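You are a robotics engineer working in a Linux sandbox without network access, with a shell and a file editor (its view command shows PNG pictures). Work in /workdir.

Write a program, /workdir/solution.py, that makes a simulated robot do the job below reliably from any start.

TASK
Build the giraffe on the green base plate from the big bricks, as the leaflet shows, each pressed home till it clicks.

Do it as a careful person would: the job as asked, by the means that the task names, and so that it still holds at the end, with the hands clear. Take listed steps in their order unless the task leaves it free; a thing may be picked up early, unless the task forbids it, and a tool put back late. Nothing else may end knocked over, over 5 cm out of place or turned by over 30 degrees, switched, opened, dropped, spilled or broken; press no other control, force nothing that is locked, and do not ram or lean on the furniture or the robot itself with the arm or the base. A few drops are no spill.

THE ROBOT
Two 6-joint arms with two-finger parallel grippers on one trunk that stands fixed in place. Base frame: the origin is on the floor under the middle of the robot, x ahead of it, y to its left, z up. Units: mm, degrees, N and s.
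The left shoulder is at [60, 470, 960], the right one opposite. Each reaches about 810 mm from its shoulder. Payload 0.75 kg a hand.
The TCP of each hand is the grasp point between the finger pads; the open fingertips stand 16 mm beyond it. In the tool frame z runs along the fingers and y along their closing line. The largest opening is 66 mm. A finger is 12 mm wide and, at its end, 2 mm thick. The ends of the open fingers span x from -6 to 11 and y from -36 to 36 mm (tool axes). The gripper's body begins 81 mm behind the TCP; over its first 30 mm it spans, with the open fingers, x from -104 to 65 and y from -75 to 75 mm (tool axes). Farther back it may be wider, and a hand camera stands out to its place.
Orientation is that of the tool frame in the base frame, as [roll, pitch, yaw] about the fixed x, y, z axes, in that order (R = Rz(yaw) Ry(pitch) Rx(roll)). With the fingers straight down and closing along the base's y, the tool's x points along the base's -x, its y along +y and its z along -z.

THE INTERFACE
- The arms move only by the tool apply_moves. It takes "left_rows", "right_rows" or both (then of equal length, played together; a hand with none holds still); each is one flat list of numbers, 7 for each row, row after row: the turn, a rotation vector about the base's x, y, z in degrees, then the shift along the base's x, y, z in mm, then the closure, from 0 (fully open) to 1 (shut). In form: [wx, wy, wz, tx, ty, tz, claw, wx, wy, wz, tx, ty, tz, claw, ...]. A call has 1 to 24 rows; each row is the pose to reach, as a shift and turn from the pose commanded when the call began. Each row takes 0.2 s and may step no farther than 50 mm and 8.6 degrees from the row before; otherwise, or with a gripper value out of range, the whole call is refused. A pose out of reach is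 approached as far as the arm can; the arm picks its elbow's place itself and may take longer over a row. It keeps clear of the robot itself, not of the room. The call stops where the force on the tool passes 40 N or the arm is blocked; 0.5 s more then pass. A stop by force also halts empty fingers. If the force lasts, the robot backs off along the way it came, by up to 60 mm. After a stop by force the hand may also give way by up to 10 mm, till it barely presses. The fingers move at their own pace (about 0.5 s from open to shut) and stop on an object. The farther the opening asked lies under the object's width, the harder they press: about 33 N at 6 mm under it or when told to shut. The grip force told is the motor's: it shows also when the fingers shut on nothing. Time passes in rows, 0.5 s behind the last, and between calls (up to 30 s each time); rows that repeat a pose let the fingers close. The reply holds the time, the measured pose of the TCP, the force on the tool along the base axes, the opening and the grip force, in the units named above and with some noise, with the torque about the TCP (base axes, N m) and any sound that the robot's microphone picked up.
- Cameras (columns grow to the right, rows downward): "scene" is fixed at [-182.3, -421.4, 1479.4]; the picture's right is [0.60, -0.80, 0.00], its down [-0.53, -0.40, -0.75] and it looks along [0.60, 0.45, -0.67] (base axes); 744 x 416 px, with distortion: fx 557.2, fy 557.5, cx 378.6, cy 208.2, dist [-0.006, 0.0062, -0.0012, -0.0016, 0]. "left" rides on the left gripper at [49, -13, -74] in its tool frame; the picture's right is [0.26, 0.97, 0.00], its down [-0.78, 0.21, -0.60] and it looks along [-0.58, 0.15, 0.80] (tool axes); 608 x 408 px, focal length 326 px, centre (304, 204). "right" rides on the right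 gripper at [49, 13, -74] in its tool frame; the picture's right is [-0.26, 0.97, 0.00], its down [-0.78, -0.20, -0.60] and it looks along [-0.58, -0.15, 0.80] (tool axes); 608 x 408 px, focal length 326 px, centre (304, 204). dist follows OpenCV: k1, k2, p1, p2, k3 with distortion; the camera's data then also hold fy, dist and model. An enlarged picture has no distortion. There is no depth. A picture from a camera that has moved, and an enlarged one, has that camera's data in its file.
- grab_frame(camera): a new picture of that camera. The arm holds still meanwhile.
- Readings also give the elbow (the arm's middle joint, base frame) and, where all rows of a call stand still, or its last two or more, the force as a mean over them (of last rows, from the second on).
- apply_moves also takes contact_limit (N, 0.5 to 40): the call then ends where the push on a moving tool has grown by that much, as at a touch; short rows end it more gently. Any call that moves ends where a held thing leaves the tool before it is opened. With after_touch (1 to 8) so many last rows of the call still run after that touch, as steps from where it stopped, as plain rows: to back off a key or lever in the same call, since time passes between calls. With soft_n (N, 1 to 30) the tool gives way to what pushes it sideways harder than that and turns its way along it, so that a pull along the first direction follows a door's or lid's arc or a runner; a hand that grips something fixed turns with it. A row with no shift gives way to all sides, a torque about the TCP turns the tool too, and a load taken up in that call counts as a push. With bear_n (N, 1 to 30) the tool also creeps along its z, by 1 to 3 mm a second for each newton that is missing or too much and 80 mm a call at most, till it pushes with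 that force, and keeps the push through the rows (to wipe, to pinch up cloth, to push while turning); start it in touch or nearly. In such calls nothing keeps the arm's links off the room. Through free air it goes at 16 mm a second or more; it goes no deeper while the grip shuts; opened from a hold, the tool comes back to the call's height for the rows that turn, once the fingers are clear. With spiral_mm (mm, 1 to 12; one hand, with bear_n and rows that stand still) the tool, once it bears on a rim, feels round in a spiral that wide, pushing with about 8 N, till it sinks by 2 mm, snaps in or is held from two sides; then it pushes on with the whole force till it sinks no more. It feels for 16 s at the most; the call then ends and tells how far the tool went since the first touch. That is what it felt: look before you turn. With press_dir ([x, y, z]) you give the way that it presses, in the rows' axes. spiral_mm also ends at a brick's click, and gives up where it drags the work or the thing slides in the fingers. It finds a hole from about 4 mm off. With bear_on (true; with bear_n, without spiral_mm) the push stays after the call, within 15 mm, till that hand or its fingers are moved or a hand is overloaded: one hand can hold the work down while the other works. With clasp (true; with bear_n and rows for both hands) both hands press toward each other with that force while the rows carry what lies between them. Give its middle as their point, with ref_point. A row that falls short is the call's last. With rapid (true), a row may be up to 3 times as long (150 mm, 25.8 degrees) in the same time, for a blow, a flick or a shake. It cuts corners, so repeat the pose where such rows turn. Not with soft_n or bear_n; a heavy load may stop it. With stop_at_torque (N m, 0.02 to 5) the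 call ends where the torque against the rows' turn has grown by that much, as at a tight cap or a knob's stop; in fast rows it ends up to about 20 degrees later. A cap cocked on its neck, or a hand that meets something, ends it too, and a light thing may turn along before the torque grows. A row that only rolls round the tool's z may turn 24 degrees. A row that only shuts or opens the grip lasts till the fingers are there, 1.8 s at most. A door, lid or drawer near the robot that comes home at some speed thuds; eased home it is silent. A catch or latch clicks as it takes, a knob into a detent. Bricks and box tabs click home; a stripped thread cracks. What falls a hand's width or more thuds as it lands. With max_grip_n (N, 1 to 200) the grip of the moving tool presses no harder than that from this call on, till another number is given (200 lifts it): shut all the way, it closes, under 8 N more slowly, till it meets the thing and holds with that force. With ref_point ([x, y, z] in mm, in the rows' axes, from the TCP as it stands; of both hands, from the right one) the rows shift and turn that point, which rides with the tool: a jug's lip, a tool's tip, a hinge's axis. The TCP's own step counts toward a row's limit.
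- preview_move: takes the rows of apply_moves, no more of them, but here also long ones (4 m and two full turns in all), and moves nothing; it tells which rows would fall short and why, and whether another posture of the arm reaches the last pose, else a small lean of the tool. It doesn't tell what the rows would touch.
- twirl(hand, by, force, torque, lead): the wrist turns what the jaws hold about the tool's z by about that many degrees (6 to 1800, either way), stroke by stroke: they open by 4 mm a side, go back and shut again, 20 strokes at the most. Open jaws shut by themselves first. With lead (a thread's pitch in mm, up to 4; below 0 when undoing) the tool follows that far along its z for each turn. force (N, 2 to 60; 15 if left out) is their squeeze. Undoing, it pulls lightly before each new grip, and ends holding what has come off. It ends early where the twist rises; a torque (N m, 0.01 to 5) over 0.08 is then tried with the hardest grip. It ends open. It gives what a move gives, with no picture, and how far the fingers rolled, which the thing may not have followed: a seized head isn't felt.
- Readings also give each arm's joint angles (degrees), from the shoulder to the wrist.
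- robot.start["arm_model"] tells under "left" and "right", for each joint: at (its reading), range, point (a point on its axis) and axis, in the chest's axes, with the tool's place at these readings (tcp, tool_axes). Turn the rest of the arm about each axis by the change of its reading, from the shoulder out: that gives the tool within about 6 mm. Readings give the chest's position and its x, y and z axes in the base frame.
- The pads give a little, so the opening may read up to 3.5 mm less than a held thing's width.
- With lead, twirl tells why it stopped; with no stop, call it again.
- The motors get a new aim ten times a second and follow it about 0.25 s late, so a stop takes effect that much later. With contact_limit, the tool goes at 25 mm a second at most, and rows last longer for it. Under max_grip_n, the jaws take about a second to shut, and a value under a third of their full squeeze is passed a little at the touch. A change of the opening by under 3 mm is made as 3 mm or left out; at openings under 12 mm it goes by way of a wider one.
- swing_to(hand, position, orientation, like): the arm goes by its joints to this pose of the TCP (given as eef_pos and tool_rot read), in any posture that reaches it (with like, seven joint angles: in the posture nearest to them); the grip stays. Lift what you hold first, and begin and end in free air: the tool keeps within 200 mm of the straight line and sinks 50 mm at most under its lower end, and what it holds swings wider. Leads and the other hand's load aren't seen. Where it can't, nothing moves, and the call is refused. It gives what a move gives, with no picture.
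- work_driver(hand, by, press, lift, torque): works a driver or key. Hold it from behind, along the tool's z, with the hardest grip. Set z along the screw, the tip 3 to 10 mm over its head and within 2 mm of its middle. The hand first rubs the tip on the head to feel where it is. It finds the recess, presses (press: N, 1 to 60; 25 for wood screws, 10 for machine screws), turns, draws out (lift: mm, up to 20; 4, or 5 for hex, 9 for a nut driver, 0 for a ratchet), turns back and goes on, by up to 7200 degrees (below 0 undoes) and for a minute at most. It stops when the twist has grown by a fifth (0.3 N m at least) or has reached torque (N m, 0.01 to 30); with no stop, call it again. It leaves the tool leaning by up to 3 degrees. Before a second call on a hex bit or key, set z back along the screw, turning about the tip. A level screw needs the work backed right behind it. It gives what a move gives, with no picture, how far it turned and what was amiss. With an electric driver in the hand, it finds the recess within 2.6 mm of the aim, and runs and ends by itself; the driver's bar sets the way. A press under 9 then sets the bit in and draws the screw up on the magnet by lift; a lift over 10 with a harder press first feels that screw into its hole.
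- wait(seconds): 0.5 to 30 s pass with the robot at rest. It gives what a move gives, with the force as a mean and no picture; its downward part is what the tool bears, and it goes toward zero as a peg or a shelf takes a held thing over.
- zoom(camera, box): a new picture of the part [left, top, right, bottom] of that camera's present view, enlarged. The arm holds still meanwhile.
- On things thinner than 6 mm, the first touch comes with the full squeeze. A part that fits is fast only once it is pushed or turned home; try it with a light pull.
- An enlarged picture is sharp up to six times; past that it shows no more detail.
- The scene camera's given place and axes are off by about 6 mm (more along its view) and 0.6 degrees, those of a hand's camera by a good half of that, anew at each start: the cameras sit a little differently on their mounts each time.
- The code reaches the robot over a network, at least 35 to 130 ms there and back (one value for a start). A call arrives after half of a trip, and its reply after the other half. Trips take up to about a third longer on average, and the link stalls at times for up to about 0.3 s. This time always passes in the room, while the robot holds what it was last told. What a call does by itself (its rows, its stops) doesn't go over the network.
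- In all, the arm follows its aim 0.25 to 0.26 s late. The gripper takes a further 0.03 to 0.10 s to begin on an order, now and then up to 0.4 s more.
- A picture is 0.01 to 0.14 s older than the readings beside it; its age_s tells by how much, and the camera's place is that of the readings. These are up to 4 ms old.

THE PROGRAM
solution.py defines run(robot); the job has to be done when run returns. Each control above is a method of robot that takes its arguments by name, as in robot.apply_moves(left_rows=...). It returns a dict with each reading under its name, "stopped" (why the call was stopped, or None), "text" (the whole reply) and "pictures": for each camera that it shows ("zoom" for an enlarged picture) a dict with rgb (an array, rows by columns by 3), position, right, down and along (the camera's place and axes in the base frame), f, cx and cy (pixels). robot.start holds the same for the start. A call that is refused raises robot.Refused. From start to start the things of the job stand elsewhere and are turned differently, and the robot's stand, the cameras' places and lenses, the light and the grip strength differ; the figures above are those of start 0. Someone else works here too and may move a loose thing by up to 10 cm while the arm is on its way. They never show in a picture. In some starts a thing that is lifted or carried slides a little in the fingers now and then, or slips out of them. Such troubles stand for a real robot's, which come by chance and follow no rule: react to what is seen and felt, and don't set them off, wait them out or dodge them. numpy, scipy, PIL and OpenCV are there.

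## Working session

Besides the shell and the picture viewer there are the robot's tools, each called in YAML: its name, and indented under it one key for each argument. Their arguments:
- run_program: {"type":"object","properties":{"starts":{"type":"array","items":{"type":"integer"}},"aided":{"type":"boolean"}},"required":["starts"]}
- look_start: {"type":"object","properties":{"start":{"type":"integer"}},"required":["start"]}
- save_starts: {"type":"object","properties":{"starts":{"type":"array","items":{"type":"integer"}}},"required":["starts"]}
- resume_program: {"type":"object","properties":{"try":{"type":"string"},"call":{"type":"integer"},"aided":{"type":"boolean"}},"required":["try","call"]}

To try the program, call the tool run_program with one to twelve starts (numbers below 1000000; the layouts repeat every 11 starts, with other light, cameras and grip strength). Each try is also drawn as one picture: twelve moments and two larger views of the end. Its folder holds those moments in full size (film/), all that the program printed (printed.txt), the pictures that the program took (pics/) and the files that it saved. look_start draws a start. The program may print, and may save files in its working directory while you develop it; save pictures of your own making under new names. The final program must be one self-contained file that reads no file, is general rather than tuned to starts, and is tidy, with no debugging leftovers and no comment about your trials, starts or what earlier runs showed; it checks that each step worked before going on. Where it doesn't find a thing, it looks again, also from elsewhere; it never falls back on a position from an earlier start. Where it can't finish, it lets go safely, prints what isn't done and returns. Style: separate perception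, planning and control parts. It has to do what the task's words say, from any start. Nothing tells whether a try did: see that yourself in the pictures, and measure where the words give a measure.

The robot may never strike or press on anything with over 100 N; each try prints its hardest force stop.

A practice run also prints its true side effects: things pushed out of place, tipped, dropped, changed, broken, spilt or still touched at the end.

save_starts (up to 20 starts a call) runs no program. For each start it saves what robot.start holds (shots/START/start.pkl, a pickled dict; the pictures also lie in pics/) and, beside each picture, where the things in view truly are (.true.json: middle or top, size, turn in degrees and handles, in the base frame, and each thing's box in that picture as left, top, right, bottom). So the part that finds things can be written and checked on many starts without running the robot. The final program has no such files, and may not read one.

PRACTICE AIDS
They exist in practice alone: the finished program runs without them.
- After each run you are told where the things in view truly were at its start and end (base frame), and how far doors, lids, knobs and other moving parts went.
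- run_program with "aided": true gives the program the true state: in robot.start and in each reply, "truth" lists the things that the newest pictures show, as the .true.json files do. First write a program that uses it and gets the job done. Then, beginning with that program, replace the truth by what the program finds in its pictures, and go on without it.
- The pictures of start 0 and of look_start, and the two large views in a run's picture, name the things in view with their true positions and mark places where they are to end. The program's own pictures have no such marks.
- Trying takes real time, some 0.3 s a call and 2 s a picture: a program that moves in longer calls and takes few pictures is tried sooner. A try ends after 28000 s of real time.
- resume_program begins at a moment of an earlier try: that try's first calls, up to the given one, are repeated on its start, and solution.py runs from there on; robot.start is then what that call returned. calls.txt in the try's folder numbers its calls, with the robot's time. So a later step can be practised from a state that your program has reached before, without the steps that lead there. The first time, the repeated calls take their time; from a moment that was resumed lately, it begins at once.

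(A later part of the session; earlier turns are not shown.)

```bash
cd /workdir; cut -c1-260 runs/004_start2/printed.txt | head -135; ls runs/004_start2/pics | grep png
```

```text
/workdir/runs/004_start2 ['Refused', 'start']
[{'name': 'green base plate', 'centre': [406.0, 101.0, 735.0], 'size': [128.0, 96.0, 11.0], 'yaw': 126.0, 'tilt': 0, 'foot_top_z': [730.0, 741.0]}, {'name': 'brown two-by-two brick', 'centre': [453.0, 344.0, 742.0], 'size': [32.0, 32.0, 23.0], 'yaw': -89.0, 't
right cmd [   0. -200.    0.] [0. 0. 0.] got [  -1.1 -199.3    2.4] [ 0.6  0.1 -0.1] at [ 325.  -334.5 1042. ] F [3.1, 1.7, 1.4] t 2.0 real 1.00 [] None
t: 2.0
left_eef_pos: [323.9, 142.2, 992.1]
left_tool_rot: [179.2, -0.6, 179.8]
left_ft_force: [1.0, -1.7, 1.2]
left_torque: [0.05, 0.07, 0.0]
left_finger_gap: 66.0
left_grasp_force: 0.2
left_joint angles: [51.1, 13.5, 0.0, 85.3, 0.0, 82.2, 50.9]
left_elbow: [140.0, 370.0, 1237.9]
right_eef_pos: [325.0, -334.5, 1042.0]
right_tool_rot: [-179.6, -0.9, -179.8]
right_ft_force: [3.1, 1.7, 1.4]
right_torque: [-0.04, 0.01, -0.07]
right_finger_gap: 66.0
right_grasp_force: 0.0
right_joint angles: [27.1, -10.8, 0.0, 105.4, 0.1, 86.4, 26.9]
right_elbow: [62.0, -469.0, 1266.1]
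right joints allow a turn about the tool's z of: [140.0, -200.0]
chest position: [-0.1, -0.1, 959.9]
chest axes: [[1.0, 0.0, 0.0], [0.0, 1.0, 0.0], [0.0, 0.0, 1.0]]
dict_keys(['stopped', 'text', 't', 'left_eef_pos', 'left_tool_rot', 'left_ft_force', 'left_torque', 'left_finger_gap', 'left_grasp_force', 'left_joint angles', 'left_elbow', 'right_eef_pos', 'right_tool_rot', 'right_ft_force', 'right_torque', 'right_finger_gap
left cmd [ 82.1 -41.2 -92.1] [-0.8 -0.6  0.2] got [ 76.  -38.4 -91.1] [-0.4 -0.2  0.5] at [399.9 103.8 901. ] F [-4.5, 4.0, 0.1] t 3.6 real 0.84 [] None
left cmd [ 6.1 -2.8 -1. ] [-0.4 -0.4 -0.3] got [ 6.5 -3.9 -2.2] [-0.5 -0.4 -0.5] at [406.4  99.9 898.8] F [-4.5, 5.1, 0.5] t 4.5 real 0.48 [] None
left cmd [-0.4  1.1  1.2] [ 0.1 -0.   0.2] got [0.8 0.  0.6] [0. 0. 0.] at [407.2  99.9 899.4] F [-2.0, 0.8, 0.6] t 5.4 real 0.45 [] None
0.801781177520752 dict_keys(['stopped', 'text', 'taken', 'truth', 'pictures']) taken
0.4010281562805176
left cmd [ -1.2   1.1 -99.4] [ 0.1 -0.   0.2] got [  0.8   0.9 -91.7] [-0.3 -0.3  0.1] at [408.  100.8 807.7] F [0.5, -1.1, 2.1] t 7.0 real 0.78 [] None
left cmd [-2.   0.2 -7.7] [0.4 0.3 0.1] got [-0.2  0.4 -9. ] [0.1 0.  0.3] at [407.8 101.2 798.7] F [0.5, -0.5, 1.9] t 7.9 real 0.47 [] None
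left cmd [-1.8 -0.2  1.3] [ 0.3  0.3 -0.2] got [-0.7  0.9 -0.9] [ 0.1  0.2 -0.1] at [407.1 102.1 797.8] F [0.3, -0.5, 1.0] t 8.8 real 0.49 [] None
left cmd [1. 0. 0.] [0. 0. 0.] got [-0.8  0.7 -0.3] [0.2 0.1 0. ] at [406.3 102.8 797.5] F [-0.1, 0.4, 1.2] t 9.9 real 0.47 [] None
left cmd [1. 0. 0.] [0. 0. 0.] got [-0.5  0.6 -1.6] [ 0.2  0.2 -0. ] at [405.8 103.4 795.9] F [-2.4, 3.6, 1.5] t 10.7 real 0.45 [] None
left cmd [1. 0. 0.] [0. 0. 0.] got [ 0.   0.  -0.3] [ 0.1  0.  -0. ] at [405.8 103.4 795.6] F [-2.8, 3.6, 0.7] t 11.6 real 0.80 [] None
left cmd [-1.  0.  0.] [0. 0. 0.] got [0. 0. 0.] [0. 0. 0.] at [405.8 103.4 795.6] F [-1.8, 0.9, 1.5] t 12.4 real 0.44 [] None
left cmd [-1.  0.  0.] [0. 0. 0.] got [ 0.1 -0.1 -0.1] [-0.1 -0.   0. ] at [405.9 103.3 795.5] F [-0.1, 0.0, 1.3] t 13.2 real 0.48 [] None
left cmd [-1.  0.  0.] [0. 0. 0.] got [ 0.1 -0.3 -0.2] [ 0.  -0.1  0. ] at [406.  103.  795.3] F [1.6, -1.5, 1.4] t 14.1 real 0.45 [] None
left cmd [-1.  0.  0.] [0. 0. 0.] got [-1.6  1.7 -2.4] [0.1 0.2 0.1] at [404.4 104.7 792.9] F [2.8, -1.8, 0.2] t 14.9 real 0.46 [] None
left cmd [-1.  0.  0.] [0. 0. 0.] got [-0.2  0.1 -0.2] [ 0.1  0.  -0. ] at [404.2 104.8 792.7] F [2.2, -2.7, 0.6] t 15.7 real 0.45 [] None
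left cmd [0. 2. 0.] [0. 0. 0.] got [-1.4  1.7 -2.2] [ 0.1  0.2 -0. ] at [402.8 106.5 790.5] F [2.6, -2.6, -0.9] t 16.6 real 0.81 [] None
left cmd [0. 2. 0.] [0. 0. 0.] got [-1.3  0.8 -1. ] [ 0.2  0.1 -0. ] at [401.5 107.3 789.5] F [2.8, -3.4, 0.0] t 17.4 real 0.48 [] None
left cmd [0. 2. 0.] [0. 0. 0.] got [-1.5  1.7 -2.5] [ 0.2  0.2 -0. ] at [400. 109. 787.] F [4.0, -4.2, -2.1] t 18.2 real 0.53 [] None
left cmd [ 0. -2.  0.] [0. 0. 0.] got [-0.4  0.4  0. ] [ 0.1  0.1 -0. ] at [399.6 109.4 787. ] F [-0.3, 0.5, -0.9] t 19.1 real 0.48 [] None
left cmd [ 0. -2.  0.] [0. 0. 0.] got [ 0.2 -0.2  0.4] [0. 0. 0.] at [399.8 109.2 787.4] F [-1.1, 2.4, -1.6] t 19.9 real 0.48 [] None
left cmd [ 0. -2.  0.] [0. 0. 0.] got [ 1.8 -1.9  2.5] [-0.2 -0.2  0. ] at [401.6 107.3 789.9] F [-2.3, 3.5, 0.1] t 20.8 real 0.48 [] None
left cmd [0. 0. 2.] [0. 0. 0.] got [-0.3  0.2  0.2] [-0.   0.1  0. ] at [401.3 107.5 790.1] F [-0.9, 1.6, -0.4] t 21.6 real 0.77 [] None
left cmd [0. 0. 2.] [0. 0. 0.] got [-0.7  0.7  0.3] [ 0.3  0.2 -0. ] at [400.6 108.2 790.4] F [-1.6, 2.6, -1.2] t 22.5 real 0.57 [] None
left cmd [0. 0. 2.] [0. 0. 0.] got [-0.7  0.   0.8] [ 0.2  0.2 -0. ] at [399.9 108.2 791.2] F [-1.0, 1.6, -1.6] t 23.4 real 0.47 [] None
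left cmd [ 0.  0. -2.] [0. 0. 0.] got [ 0.1 -0.2  0.2] [-0.1 -0.1  0. ] at [400.  108.  791.4] F [-0.7, 1.8, -0.5] t 24.2 real 0.46 [] None
left cmd [ 0.  0. -2.] [0. 0. 0.] got [ 0.9 -0.7  0.3] [-0.1 -0.1  0. ] at [400.9 107.3 791.7] F [-1.8, 2.5, 0.5] t 25.1 real 0.43 [] None
left cmd [ 0.  0. -2.] [0. 0. 0.] got [ 0.5 -1.   0.1] [-0.3 -0.3  0. ] at [401.4 106.3 791.8] F [-2.2, 3.0, 0.0] t 25.9 real 0.46 [] None
left cmd [ 0.  0. -2.] [0. 0. 0.] got [ 0.8 -0.7 -0.1] [-0.2 -0.1  0. ] at [402.2 105.6 791.7] F [-2.7, 3.2, 1.6] t 26.7 real 0.76 [] None
left cmd [0. 0. 0.] [1. 0. 0.] got [0.2 1.2 1. ] [ 0.8 -0.1  0.1] at [402.4 106.8 792.7] F [-3.5, 3.6, 0.6] t 27.6 real 0.45 [] None
left cmd [0. 0. 0.] [1. 0. 0.] got [ 0.1 -0.2 -0.2] [ 1.1  0.  -0.1] at [402.5 106.6 792.5] F [-3.6, 4.9, 0.2] t 28.4 real 0.45 [] None
left cmd [0. 0. 0.] [-1.  0.  0.] got [-0.2 -3.  -0.2] [-0.6 -0.   0.1] at [402.3 103.6 792.3] F [0.3, -1.4, 0.8] t 29.4 real 0.55 [] None
left cmd [0. 0. 0.] [-1.  0.  0.] got [-2.3 -0.4 -5.2] [-0.8 -0.   0. ] at [400.  103.2 787.1] F [3.7, -4.4, -1.7] t 30.2 real 0.45 [] None
left cmd [0. 0. 0.] [0. 1. 0.] got [-2.9  0.5  0.7] [ 0.1  1.1 -0.4] at [397.1 103.7 787.8] F [-2.4, 2.4, -0.6] t 31.1 real 0.42 [] None
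left cmd [0. 0. 0.] [0. 1. 0.] got [1.8 0.2 3.3] [-0.3  0.7  0. ] at [398.9 103.9 791.1] F [-3.7, 3.8, 1.7] t 31.9 real 0.76 [] None
left cmd [0. 0. 0.] [ 0. -1.  0.] got [ 2.3 -0.5  0.1] [-0.1 -0.6 -0.2] at [401.2 103.4 791.2] F [0.6, -0.6, 1.0] t 32.7 real 0.45 [] None
left cmd [0. 0. 0.] [ 0. -1.  0.] got [ 1.6  1.  -2.5] [-0.1 -0.8  0.3] at [402.8 104.4 788.7] F [3.6, -2.9, -0.6] t 33.6 real 0.47 [] None
left cmd [0. 0. 0.] [0. 0. 1.] got [ 0.2  1.3 -0.6] [ 0.3 -0.2  0.9] at [403.  105.7 788.1] F [2.0, -2.0, -1.3] t 34.4 real 0.44 [] None
left cmd [0. 0. 0.] [0. 0. 1.] got [-0.4  0.   0. ] [0.1 0.1 1. ] at [402.6 105.7 788.1] F [2.5, -1.6, -0.8] t 35.2 real 0.47 [] None
left cmd [0. 0. 0.] [ 0.  0. -1.] got [ 0.4 -0.7 -0.2] [-0.2 -0.1 -0.3] at [403.  105.  787.9] F [2.4, -1.5, -0.5] t 36.1 real 0.43 [] None
left cmd [0. 0. 0.] [ 0.  0. -1.] got [-0.3 -0.1  0.1] [-0.1  0.1 -1.3] at [402.7 104.9 788. ] F [2.4, -1.3, -0.6] t 36.9 real 0.45 [] None
left cmd [ 3.3 -3.9 12. ] [-0.4 -1.1 44.7] got [ 0.6 -0.3  4.4] [ 1.4 -1.5 44.2] at [403.3 104.6 792.4] F [1.7, -2.0, -2.5] t 38.7 real 1.25 [] None
left cmd [ 2.7 -3.6  7.6] [-1.8 -0.3  0.5] got [ 0.5 -3.7  5.8] [-1.  -0.1  0.5] at [403.8 100.9 798.2] F [0.5, -0.8, -2.4] t 39.6 real 0.45 [] None
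[47.2, 41.9, 0.0, 77.2, -0.5, 61.6, 92.4]
left cmd [2.2 0.1 1.8] [-0.7 -0.5 45. ] got [5.3 0.5 4.6] [ 0.1 -2.6 45.4] at [409.1 101.4 802.8] F [0.5, 0.4, -1.4] t 41.6 real 1.00 [] None
left cmd [-3.1 -0.4 -2.8] [-1.5  1.6 -0.4] got [-4.4 -5.4 -0.4] [-1.7  1.2 -0.6] at [404.7  96.  802.4] F [3.2, -4.3, -1.6] t 42.5 real 0.44 [] None
[47.4, 41.5, 0.0, 77.0, -0.2, 61.1, 137.3]
left cmd [ 1.3  5.  -2.4] [ 0.   0.5 45.2] got [ 0.7  4.2 -0.9] [ 0.6 -0.3 37.4] at [405.4 100.2 801.5] F [0.7, -0.7, -1.1] t 44.5 real 0.94 [] None
left cmd [ 0.6  0.8 -1.5] [-0.8  0.5  7.8] got [1.8 1.2 0.1] [-0.4  0.2  0.8] at [407.2 101.4 801.6] F [2.2, -3.4, 0.0] t 45.3 real 0.42 [] None
[46.9, 41.4, 0.0, 77.3, -0.6, 61.3, 175.1]
left cmd [-1.2 -0.4 -1.6] [   0.5    0.6 -173. ] got [2.1 2.4 5.7] [  -2.8    4.2 -171.8] at [409.3 103.8 807.3] F [-2.9, 2.9, 1.3] t 50.5 real 2.63 [] None
left cmd [-3.3 -2.8 -7.3] [-2.2 -2.3 -1.1] got [ -2.8  -3.4 -14. ] [-1.8 -1.6 -1.2] at [406.5 100.4 793.3] F [3.6, -4.2, -1.8] t 51.3 real 0.73 [] None
[46.8, 42.9, 0.0, 76.4, 0.1, 61.6, 1.6]
left cmd [-0.5  0.6  6.7] [ -0.7  -0.4 -44.9] got [-4.3 -1.5  3.5] [ -1.9   1.  -45.5] at [402.2  98.9 796.8] F [4.3, -4.7, -1.5] t 53.3 real 1.01 [] None
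left cmd [3.8 2.1 3.2] [ 0.5 -1.7  0.6] got [4.8 2.  3.8] [ 0.2 -1.7  0. ] at [407.  100.9 800.6] F [4.5, -5.5, -2.6] t 54.1 real 0.48 [] None
[46.7, 41.4, 0.0, 77.5, 0.2, 60.8, -44.1]
left cmd [0. 0. 0.] [0. 0. 0.] got [ 0.7  1.7 -0.1] [ 0.4 -0.3  0.2] at [407.7 102.6 800.5] F [2.3, -2.5, -1.4] t 55.3 real 0.59 [] None
t: 55.3
left_eef_pos: [407.7, 102.6, 800.5]
left_tool_rot: [179.7, -0.1, 89.6]
left_ft_force: [2.3, -2.5, -1.4]
left_mean force: [3.04, -2.8, -1.82]
left_torque: [-0.07, -0.02, -0.03]
left_finger_gap: 33.0
left_grasp_force: 0.1
left_joint angles: [46.7, 41.4, 0.0, 77.6, -0.3, 61.0, -43.6]
left_elbow: [227.0, 293.0, 1145.9]
right_eef_pos: [323.3, -336.1, 1042.1]
right_tool_rot: [-179.7, -0.9, -179.7]
right_ft_force: [0.0, 0.6, -0.1]
right_mean force: [0.46, 0.38, -0.28]
right_torque: [-0.03, 0.02, -0.01]
right_finger_gap: 66.0
right_grasp_force: 0.0
right_joint angles: [26.9, -11.3, 0.0, 105.9, 0.1, 86.4, 26.5]
right_elbow: [60.1, -469.8, 1265.9]
left joints allow a turn about the tool's z of: [130.0, -210.0]
chest position: [-0.1, -0.1, 959.9]
chest axes: [[1.0, 0.0, 0.0], [0.0, 1.0, 0.0], [0.0, 0.0, 1.0]]
left cmd [0. 0. 0.] [0. 0. 0.] got [0.  0.1 0.2] [0.  0.1 0.1] at [407.7 102.7 800.7] F [2.5, -2.8, -2.3] t 56.6 real 0.55 [] None
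t: 56.6
left_eef_pos: [407.7, 102.7, 800.7]
left_tool_rot: [179.8, -0.1, 89.7]
left_ft_force: [2.5, -2.8, -2.3]
left_mean force: [1.98, -2.07, -2.1]
left_torque: [-0.03, -0.05, -0.03]
left_finger_gap: 0.0
left_grasp_force: 25.0
left_joint angles: [46.7, 41.4, 0.0, 77.6, -0.3, 61.0, -43.5]
left_elbow: [227.0, 293.0, 1145.9]
right_eef_pos: [323.3, -336.1, 1042.2]
right_tool_rot: [-179.7, -0.9, -179.7]
right_ft_force: [0.7, 0.3, 0.8]
right_mean force: [0.48, 0.46, 0.11]
right_torque: [0.0, -0.03, -0.03]
right_finger_gap: 66.0
right_grasp_force: 0.1
right_joint angles: [26.9, -11.3, 0.0, 105.9, 0.1, 86.4, 26.5]
right_elbow: [60.1, -469.8, 1265.9]
left joints allow a turn about the tool's z of: [130.0, -210.0]
chest position: [-0.1, -0.1, 959.9]
chest axes: [[1.0, 0.0, 0.0], [0.0, 1.0, 0.0], [0.0, 0.0, 1.0]]
000_left.png
000_right.png
000_scene.png
006_left.png
007_zoom.png
011_left.png
012_zoom.png
054_left.png
058_left.png
061_left.png
065_left.png
068_left.png
070_left.png
071_scene.png
073_left.png
```

```bash
cd /workdir; cat > mont.py <<'EOF'
import sys
from PIL import Image, ImageDraw
def mont(fs,out,cols=2,scale=1.0):
    ims=[Image.open(f).convert('RGB') if isinstance(f,str) else Image.fromarray(f) for f in fs]
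    ims=[i.resize((int(i.width*scale),int(i.height*scale)),Image.LANCZOS) if scale!=1 else i for i in ims]
    w=max(i.width for i in ims);h=max(i.height for i in ims)
    W=Image.new('RGB',(w*cols,h*((len(ims)+cols-1)//cols)))
    d=ImageDraw.Draw(W)
    for j,i in enumerate(ims):
        W.paste(i,((j%cols)*w,(j//cols)*h))
        if isinstance(fs[j],str): d.text(((j%cols)*w+3,(j//cols)*h+3),fs[j].split('/')[-1],fill=(255,0,255))
    W.save(out)
if __name__=='__main__':
    mont(sys.argv[4:],sys.argv[1],int(sys.argv[2]),float(sys.argv[3]))
EOF
cd runs/004_start2/pics; python3 /workdir/mont.py /workdir/pics/a.png 2 1 006_left.png 007_zoom.png 011_left.png 012_zoom.png 070_left.png 073_left.png; cat 007_zoom.json
```

```text
{"position": [358.4, 87.6, 972.3], "right": [-0.2514, 0.9678, -0.0028], "down": [0.7758, 0.2032, 0.5973], "along": [0.5787, 0.148, -0.802], "f": 652.8, "cx": 304.0, "cy": 408.0, "age_s": 0.044}
```

View /workdir/pics/a.png

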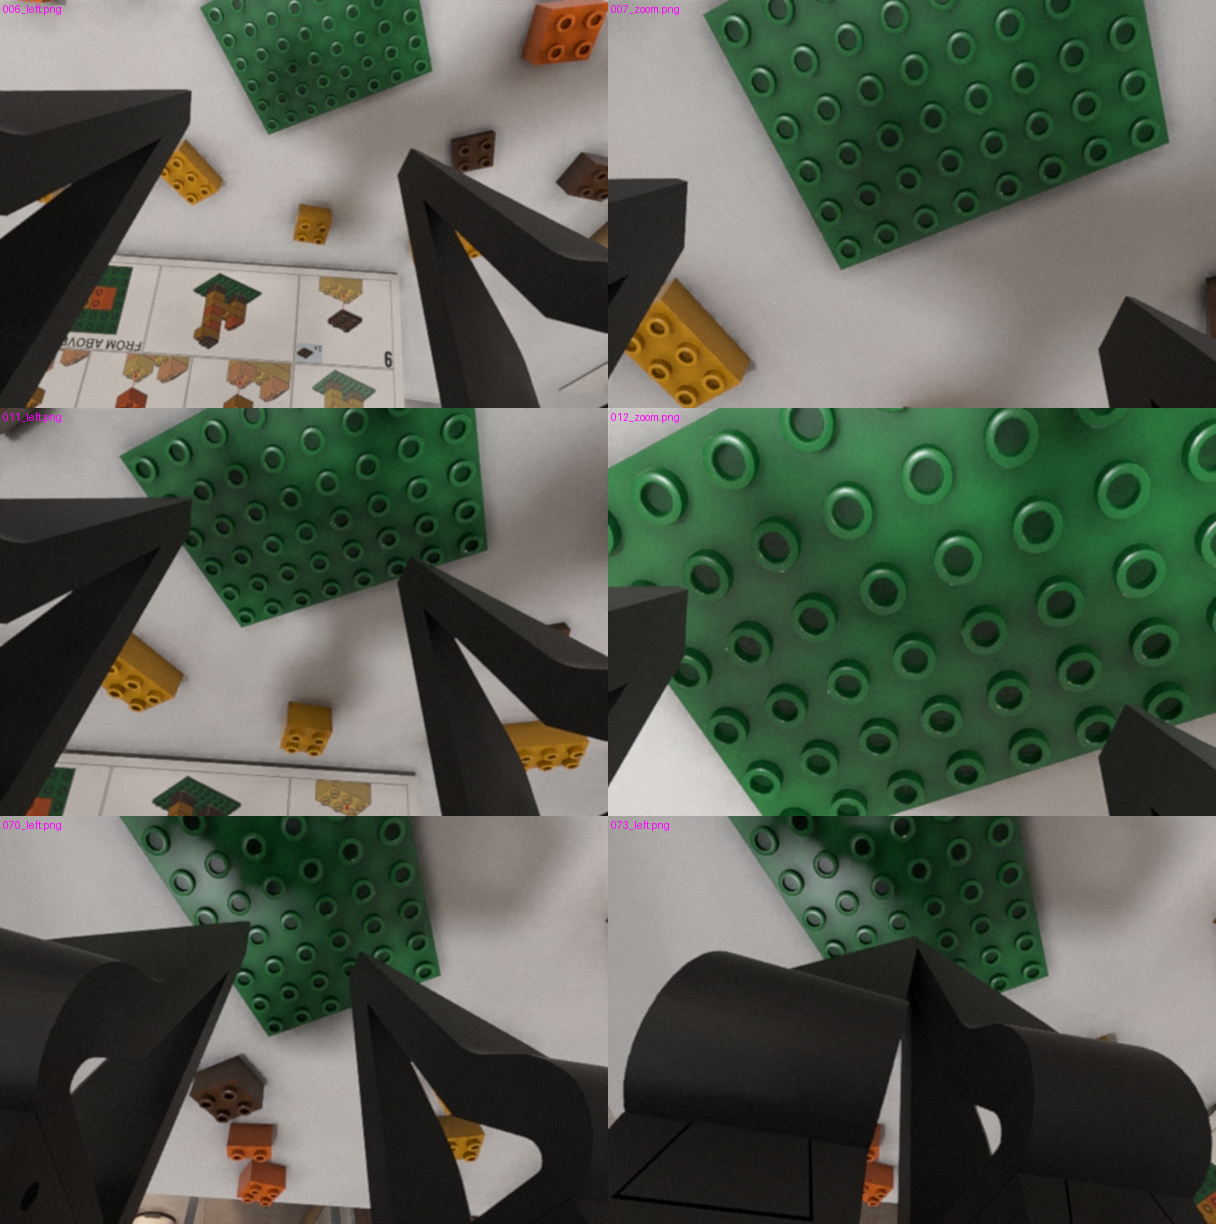

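View /workdir/runs/004_start2/pics/071_scene.png

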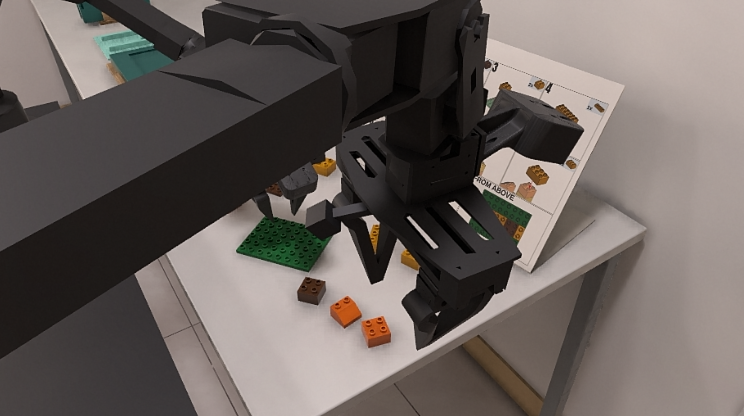

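```bash
cd /workdir; cat > devlib.py <<'EOF'
import numpy as np, time, pickle, os
from scipy.spatial.transform import Rotation as Rot
def pose(r,h):
    return np.array(r[h+'_eef_pos']), Rot.from_euler('xyz',r[h+'_tool_rot'],degrees=True)
def down(yaw): return Rot.from_euler('xyz',[180,0,180+yaw],degrees=True)
class B:
    def __init__(s,robot,verbose=True):
        s.robot=robot; s.r=robot.start; s.claw={'left':0,'right':0}; s.log=[('start',{},robot.start)]; s.v=verbose
    def call(s,name,tag=None,**kw):
        r=getattr(s.robot,name)(**kw)
        if 'left_eef_pos' in r: s.r=r
        s.log.append((name,dict(kw,tag=tag),r))
        return r
    def save(s): pickle.dump(s.log,open('log.pkl','wb'))
    def rel(s,h,d,w=(0,0,0),step=30,hold=0,**kw):
        d=np.array(d,float); w=np.array(w,float)
        n=int(max(1,np.ceil(np.linalg.norm(d)/step),np.ceil(np.linalg.norm(w)/8)))
        rows=[]
        for i in list(range(1,n+1))+[n]*hold:
            rows+=list(w*i/n)+list(d*i/n)+[s.claw[h]]
        p0,R0=pose(s.r,h)
        s.call('apply_moves',**{h+'_rows':[float(x) for x in rows]},**kw)
        p,R=pose(s.r,h)
        if s.v: print(h,'cmd',d.round(1),w.round(1),'got',(p-p0).round(1),(R*R0.inv()).as_rotvec(degrees=True).round(1),'at',p,'F',s.r[h+'_ft_force'],'t',s.r['t'],s.r['stopped'])
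        return s.r
    def to(s,h,p,R,n=2,**kw):
        for i in range(n):
            p0,R0=pose(s.r,h)
            s.rel(h,np.array(p)-p0,(R*R0.inv()).as_rotvec(degrees=True),**kw)
    def pic(s,h,tag=None,box=None):
        if box is None: return s.call('grab_frame',tag,camera=h)
        return s.call('zoom',tag,camera=h,box=box)
EOF
cat > solution.py <<'EOF'
import sys; sys.path.insert(0,'/workdir')
from devlib import *
def run(robot):
    b=B(robot)
    T=robot.start['truth']
    pl=np.array(T[0]['centre'])
    for h,o in (('left','right'),('right','left')):
        sg=1 if h=='left' else -1
        b.to(o,[300,-sg*350,1020],down(0),n=1)
        for yaw in (0,40,80,-40,-80):
            for z,back in ((810,10),(880,40)):
                u=np.array([np.cos(np.radians(yaw)),np.sin(np.radians(yaw)),0])
                b.to(h,pl*[1,1,0]+[0,0,z]-u*back,down(yaw),n=1)
                b.pic(h,'plate')
        for t in T[1:12]:
            c=np.array(t['centre'])
            if (c[1]>pl[1])!=(h=='left') or c[1]>300: continue
            yaw=(t['yaw']+45)%90-45
            b.to(h,[c[0],c[1],800],down(yaw),n=2)
            b.pic(h,t['name'])
            b.pic(h,t['name'],[190,0,418,153])
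        b.rel(h,[0,0,150])
    b.save()
EOF
```

```text
(no output)
```

run_program:
  starts: [2,9]
  aided: true

```text
start 2: the program ran to its end; ended at 67 s after 84 calls; force stops 0; side effects: none; picture: runs/005_start2/film.png
truly, at the start (base frame, mm): green base plate middle [406.0, 101.0, 735.0], turned 126.0 degrees; brown two-by-two brick middle [453.0, 344.0, 742.0], turned -89.0 degrees; brown two-by-two brick middle [387.0, -23.0, 742.0], turned -51.0 degrees; yellow two-by-two brick middle [556.0, -47.0, 742.0], turned 111.0 degrees; yellow two-by-two brick middle [563.0, 134.0, 742.0], turned -88.0 degrees; yellow two-by-six brick middle [547.0, 280.0, 742.0], turned 118.0 degrees; orange two-by-two sloped brick middle [408.0, -85.0, 742.0], turned -82.0 degrees; orange two-by-two brick middle [366.0, 246.0, 742.0], turned -70.0 degrees; yellow two-by-two brick middle [572.0, -114.0, 742.0], turned 66.0 degrees; orange two-by-two brick middle [424.0, -138.0, 742.0], turned 75.0 degrees; yellow two-by-three brick middle [533.0, 17.0, 742.0], turned 45.0 degrees; brown two-by-two building plate middle [459.0, 242.0, 735.0], turned 119.0 degrees; electric cross screwdriver middle [418.0, 439.0, 889.0], turned 0.0 degrees; way bar (green end pushed in: it drives in; red: o middle [418.0, 434.0, 838.0], slid to 5.0 (shut -5.0, open 5.0); cross screwdriver middle [501.0, 440.0, 831.0], turned 0.0 degrees; electric cross screwdriver shaft middle [418.0, 440.0, 785.0], turned to -0.0 degrees (shut 0.0, open 360.0)
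truly, at the end (base frame, mm): brown two-by-two brick middle [453.0, 344.0, 742.0], turned -89.0 degrees; yellow two-by-two brick middle [556.0, -47.0, 742.0], turned 111.0 degrees; yellow two-by-two brick middle [563.0, 134.0, 742.0], turned -88.0 degrees; yellow two-by-six brick middle [547.0, 280.0, 742.0], turned 118.0 degrees; orange two-by-two sloped brick middle [408.0, -85.0, 742.0], turned -82.0 degrees; orange two-by-two brick middle [366.0, 246.0, 742.0], turned -70.0 degrees; yellow two-by-two brick middle [572.0, -114.0, 742.0], turned 66.0 degrees; orange two-by-two brick middle [424.0, -138.0, 742.0], turned 75.0 degrees; yellow two-by-three brick middle [533.0, 17.0, 742.0], turned 45.0 degrees; brown two-by-two building plate middle [459.0, 242.0, 735.0], turned 119.0 degrees; electric cross screwdriver middle [418.0, 439.0, 889.0], turned 0.0 degrees; way bar (green end pushed in: it drives in; red: o middle [418.0, 434.0, 838.0], slid to 5.0 (shut -5.0, open 5.0); leaflet middle [745.0, 54.0, 863.0], turned -80.0 degrees; cross screwdriver middle [501.0, 440.0, 831.0], turned 0.0 degrees; electric cross screwdriver shaft middle [418.0, 440.0, 785.0], turned to -0.0 degrees (shut 0.0, open 360.0); tool block middle [460.0, 440.0, 765.0], turned 0.0 degrees
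truly, parts that move: way bar (green end pushed in: it drives in; red: o slides from -5 (shut) to 5 (open) mm: 5 at the start, 5 to 5 on the way, 5 at the end; electric cross screwdriver shaft turns from 0 (shut) to 360 (open) degrees: -0 at the start, -0 to -0 on the way, -0 at the end
 75.5] got [0.  0.7 2.5] [ 0.2 -0.2  3.6] at [382.8  38.6 834.7] F [0.1, -0.6, 1.2] t 45.5 None
right cmd [ 15.5  68.8 -24.7] [  0.    0.5 -48.1] got [-0.1  1.2  0.5] [ 0.2 -0.2 -0.1] at [382.7  39.8 835.2] F [0.5, -0.9, 0.8] t 46.5 None
right cmd [-7.3 86.9 44.8] [ -0.1   0.8 -48. ] got [-0.4 -0.1 -0.6] [-0.1  0.1 -0.9] at [382.3  39.7 834.6] F [0.2, -1.1, 1.0] t 47.5 None
right cmd [ 22.   71.1 -24.6] [  0.2   0.7 -87.1] got [-0.7  0.9  0. ] [ 0.1 -0.1 -1.9] at [381.6  40.6 834.6] F [-0.1, -1.3, 1.5] t 48.4 None
right cmd [17.5 99.8 45.4] [  0.2   0.8 -85.2] got [-0.3  0.8  0.6] [ 0.2  0.  -1.4] at [381.3  41.4 835.2] F [-0.4, -0.7, 1.1] t 49.4 None
right cmd [  5.7 -64.4 -35.2] [-0.7  0.5 35.2] got [  1.8 -63.  -46.9] [-0.8  2.  34.7] at [383.1 -21.6 788.3] F [5.5, 7.1, -1.6] t 51.2 None
right cmd [ 3.9 -1.4 11.7] [ 0.5 -1.4  0.5] got [ 4.2 -1.6 12.2] [ 0.6 -1.3  0.6] at [387.3 -23.2 800.5] F [4.2, 6.2, -2.6] t 52.0 None
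right cmd [168.7 -23.8  -0.5] [ -0.1  -0.1 -18.1] got [ 95.2 -14.5   2.1] [-0.1 -0.3 -9.4] at [482.5 -37.7 802.6] F [0.7, -0.8, -0.3] t 53.7 None
right cmd [73.5 -9.3 -2.6] [ 0.   0.2 -8.7] got [ 1.9  1.8 -1.3] [ 0.8 -0.7 -0.1] at [484.4 -35.9 801.3] F [4.1, 4.4, -1.1] t 54.5 None
right cmd [-76.4 -49.1  -1.3] [ -0.6   1.1 -21.6] got [-76.8 -56.9  -4.2] [ -1.7   1.2 -22. ] at [407.6 -92.8 797.1] F [5.0, 4.1, -2.3] t 56.3 None
right cmd [0.4 7.8 2.9] [ 1.1 -0.4  0.4] got [-2.5  4.3  1.1] [ 0.3 -0.3  0.2] at [405.1 -88.5 798.2] F [0.9, 0.7, -1.8] t 57.1 None
right cmd [166.9 -25.5   1.8] [  0.7  -0.3 -31.8] got [138.8 -16.6   6. ] [  0.9  -1.4 -26.4] at [ 543.9 -105.1  804.2] F [1.4, 1.0, -0.6] t 59.2 None
right cmd [28.1 -8.9 -4.2] [ 0.1  1.1 -5.4] got [ 0.4  1.  -4.7] [ 0.1  0.1 -0.1] at [ 544.3 -104.1  799.5] F [3.3, 2.0, -1.6] t 60.3 None
right cmd [-120.3  -33.9    0.5] [-0.1  1.1  3.7] got [-117.5  -38.2    3.3] [-0.3  1.1  3.3] at [ 426.8 -142.3  802.8] F [4.7, 2.6, -1.8] t 62.4 None
right cmd [-2.8  4.3 -2.8] [ 0.2 -0.1  0.4] got [-6.   2.4 -3.1] [-0.1  0.   0.1] at [ 420.8 -139.9  799.7] F [-0.3, -1.2, -1.1] t 63.2 None
right cmd [112.2 156.9   0.3] [  0.3  -0.2 -29.7] got [68.1 96.1  2.7] [  0.   -1.1 -17.6] at [488.9 -43.8 802.4] F [-1.8, -3.3, -0.1] t 65.1 None
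right cmd [44.1 60.8 -2.4] [  0.5   0.9 -12.1] got [ 1.2  1.6 -6.2] [ 0.4 -0.4 -0.3] at [490.1 -42.2 796.2] F [5.0, 4.4, -3.3] t 66.0 None
right cmd [  0.   0. 150.] [0. 0. 0.] got [-4.  -4.4 31.6] [-0.8  0.9 -0.1] at [486.1 -46.6 827.8] F [0.0, -0.9, -1.8] t 67.2 None

start 9: the program ran to its end; ended at 69 s after 88 calls; force stops 0; side effects: none; picture: runs/005_start9/film.png
truly, at the start (base frame, mm): green base plate middle [457.0, 28.0, 735.0], turned -111.0 degrees; brown two-by-two brick middle [443.0, 253.0, 742.0], turned -58.0 degrees; brown two-by-two brick middle [324.0, -45.0, 742.0], turned -89.0 degrees; yellow two-by-two brick middle [485.0, -102.0, 742.0], turned 69.0 degrees; yellow two-by-two brick middle [330.0, 113.0, 742.0], turned -65.0 degrees; yellow two-by-six brick middle [539.0, 185.0, 742.0], turned 119.0 degrees; orange two-by-two sloped brick middle [433.0, -95.0, 742.0], turned -90.0 degrees; orange two-by-two brick middle [255.0, 103.0, 742.0], turned -73.0 degrees; yellow two-by-two brick middle [574.0, -54.0, 742.0], turned 59.0 degrees; orange two-by-two brick middle [391.0, -158.0, 742.0], turned 117.0 degrees; yellow two-by-three brick middle [562.0, -130.0, 742.0], turned 47.0 degrees; brown two-by-two building plate middle [362.0, 193.0, 735.0], turned 117.0 degrees; electric cross screwdriver middle [368.0, 389.0, 889.0], turned 0.0 degrees; way bar (green end pushed in: it drives in; red: o middle [368.0, 384.0, 838.0], slid to 5.0 (shut -5.0, open 5.0); cross screwdriver middle [451.0, 390.0, 831.0], turned 0.0 degrees; electric cross screwdriver shaft middle [367.0, 390.0, 785.0], turned to -0.0 degrees (shut 0.0, open 360.0)
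truly, at the end (base frame, mm): green base plate middle [457.0, 28.0, 735.0], turned -111.0 degrees; brown two-by-two brick middle [443.0, 253.0, 742.0], turned -58.0 degrees; brown two-by-two brick middle [324.0, -45.0, 742.0], turned -89.0 degrees; yellow two-by-two brick middle [485.0, -102.0, 742.0], turned 69.0 degrees; yellow two-by-two brick middle [330.0, 113.0, 742.0], turned -65.0 degrees; yellow two-by-six brick middle [539.0, 185.0, 742.0], turned 119.0 degrees; orange two-by-two brick middle [255.0, 103.0, 742.0], turned -73.0 degrees; yellow two-by-three brick middle [562.0, -130.0, 742.0], turned 47.0 degrees; brown two-by-two building plate middle [362.0, 193.0, 735.0], turned 117.0 degrees; electric cross screwdriver middle [368.0, 389.0, 889.0], turned 0.0 degrees; way bar (green end pushed in: it drives in; red: o middle [368.0, 384.0, 838.0], slid to 5.0 (shut -5.0, open 5.0); leaflet middle [740.0, 8.0, 863.0], turned -95.0 degrees; cross screwdriver middle [451.0, 390.0, 831.0], turned 0.0 degrees; tool block middle [410.0, 390.0, 765.0], turned 0.0 degrees
truly, parts that move: way bar (green end pushed in: it drives in; red: o slides from -5 (shut) to 5 (open) mm: 5 at the start, 5 to 5 on the way, 5 at the end; electric cross screwdriver shaft turns from 0 (shut) to 360 (open) degrees: -0 at the start, -0 to -0 on the way, -0 at the end
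[-2.7, -4.3, 0.2] t 48.1 None
right cmd [ 18.5  37.9 -33.2] [  0.3  -1.1 -88.6] got [ 2.1  2.3 -0.6] [ 0.4 -0.6 -7. ] at [432.9  -1.2 842.6] F [0.0, -0.2, 0.9] t 49.3 None
right cmd [-6.5 54.9 37.4] [  0.3  -0.3 -81.6] got [-0.1 -0.7 -3.7] [-0.3  0.  -4. ] at [432.8  -1.9 838.9] F [-0.5, 1.4, -0.9] t 50.2 None
right cmd [ 22.5  39.7 -28.9] [   0.3   -0.8 -117.6] got [ 1.2  1.1 -2.1] [ 0.2 -0.3 -7.7] at [ 4.340e+02 -8.000e-01  8.368e+02] F [0.2, -0.7, -0.3] t 51.2 None
right cmd [16.1 68.2 43.2] [   0.5   -0.4 -109.9] got [-0.3  0.2 -0.1] [-0.   0.  -4.1] at [ 4.337e+02 -6.000e-01  8.367e+02] F [0.1, -0.2, -0.8] t 52.1 None
right cmd [-109.7  -44.4  -36.7] [  0.5   0.  -24.8] got [-111.2  -45.1  -38. ] [ -0.5  -0.6 -24.4] at [322.5 -45.7 798.7] F [4.1, 5.0, -2.1] t 53.9 None
right cmd [1.5 0.7 1.3] [ 1.1  0.4 -0.4] got [-1.9  1.7  0.7] [ 0.9  0.2 -0.8] at [320.6 -44.  799.4] F [3.1, 4.8, -1.9] t 54.7 None
right cmd [164.4 -58.    0.6] [  0.2   0.2 -21.6] got [164.8 -57.2   8.5] [  0.6  -0.3 -21.5] at [ 485.4 -101.2  807.9] F [-6.9, -5.5, 0.2] t 56.6 None
right cmd [-0.4 -0.8 -7.9] [-0.2  0.5 -0.1] got [ 0.3  0.4 -5.8] [-0.1  0.1 -0.2] at [ 485.7 -100.8  802.1] F [-3.5, -3.7, 0.6] t 57.4 None
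right cmd [-52.7   5.8  -2.1] [-0.2  0.4 21.1] got [-52.3   2.9 -12.3] [-0.2  1.4 20.4] at [433.4 -97.9 789.8] F [5.6, 4.7, -1.1] t 58.8 None
right cmd [-0.4  2.9 10.2] [ 0.2 -1.   0.7] got [-2.1  0.4  6. ] [-0.4 -0.2  0.6] at [431.3 -97.5 795.8] F [2.2, 1.3, -1.8] t 59.5 None
right cmd [142.7  43.5   4.2] [  0.4  -0.9 -30.9] got [87.  31.9 35.7] [  2.4  -3.5 -16.9] at [518.3 -65.6 831.5] F [-12.3, -11.6, 4.8] t 60.9 None
right cmd [ 55.7  11.6 -31.5] [ -1.2   3.  -14. ] got [0.4 0.1 6.1] [ 0.2 -0.2  0. ] at [518.7 -65.5 837.6] F [-12.7, -12.1, 6.0] t 61.7 None
right cmd [-127.7  -92.5  -37.6] [-2.8  2.2 43.9] got [-130.8  -98.7  -68.9] [-4.   4.2 42.4] at [ 387.9 -164.2  768.7] F [3.0, 2.9, -3.4] t 63.7 None
right cmd [ 3.1  6.2 31.3] [ 1.9 -1.3  1.6] got [ 2.6  4.8 29.6] [ 1.7 -1.2  2.3] at [ 390.5 -159.4  798.3] F [2.3, 2.6, -2.2] t 64.7 None
right cmd [171.5  29.4   1.7] [  0.1  -0.2 -70.7] got [163.8  33.8  15.9] [ -0.1  -2.2 -66.8] at [ 554.3 -125.6  814.2] F [-12.0, -7.9, 3.6] t 67.2 None
right cmd [  7.7  -4.4 -14.2] [ 1.2  1.4 -3.9] got [ 7.1 -0.9 14.5] [ 1.8 -0.8 -2.1] at [ 561.4 -126.5  828.7] F [-17.5, -11.5, 6.4] t 68.0 None
right cmd [  0.   0. 150.] [0. 0. 0.] got [-3.5 -2.6 15.4] [-0.7  1.  -0. ] at [ 557.9 -129.1  844.1] F [-1.1, -1.2, 3.5] t 69.2 None
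```

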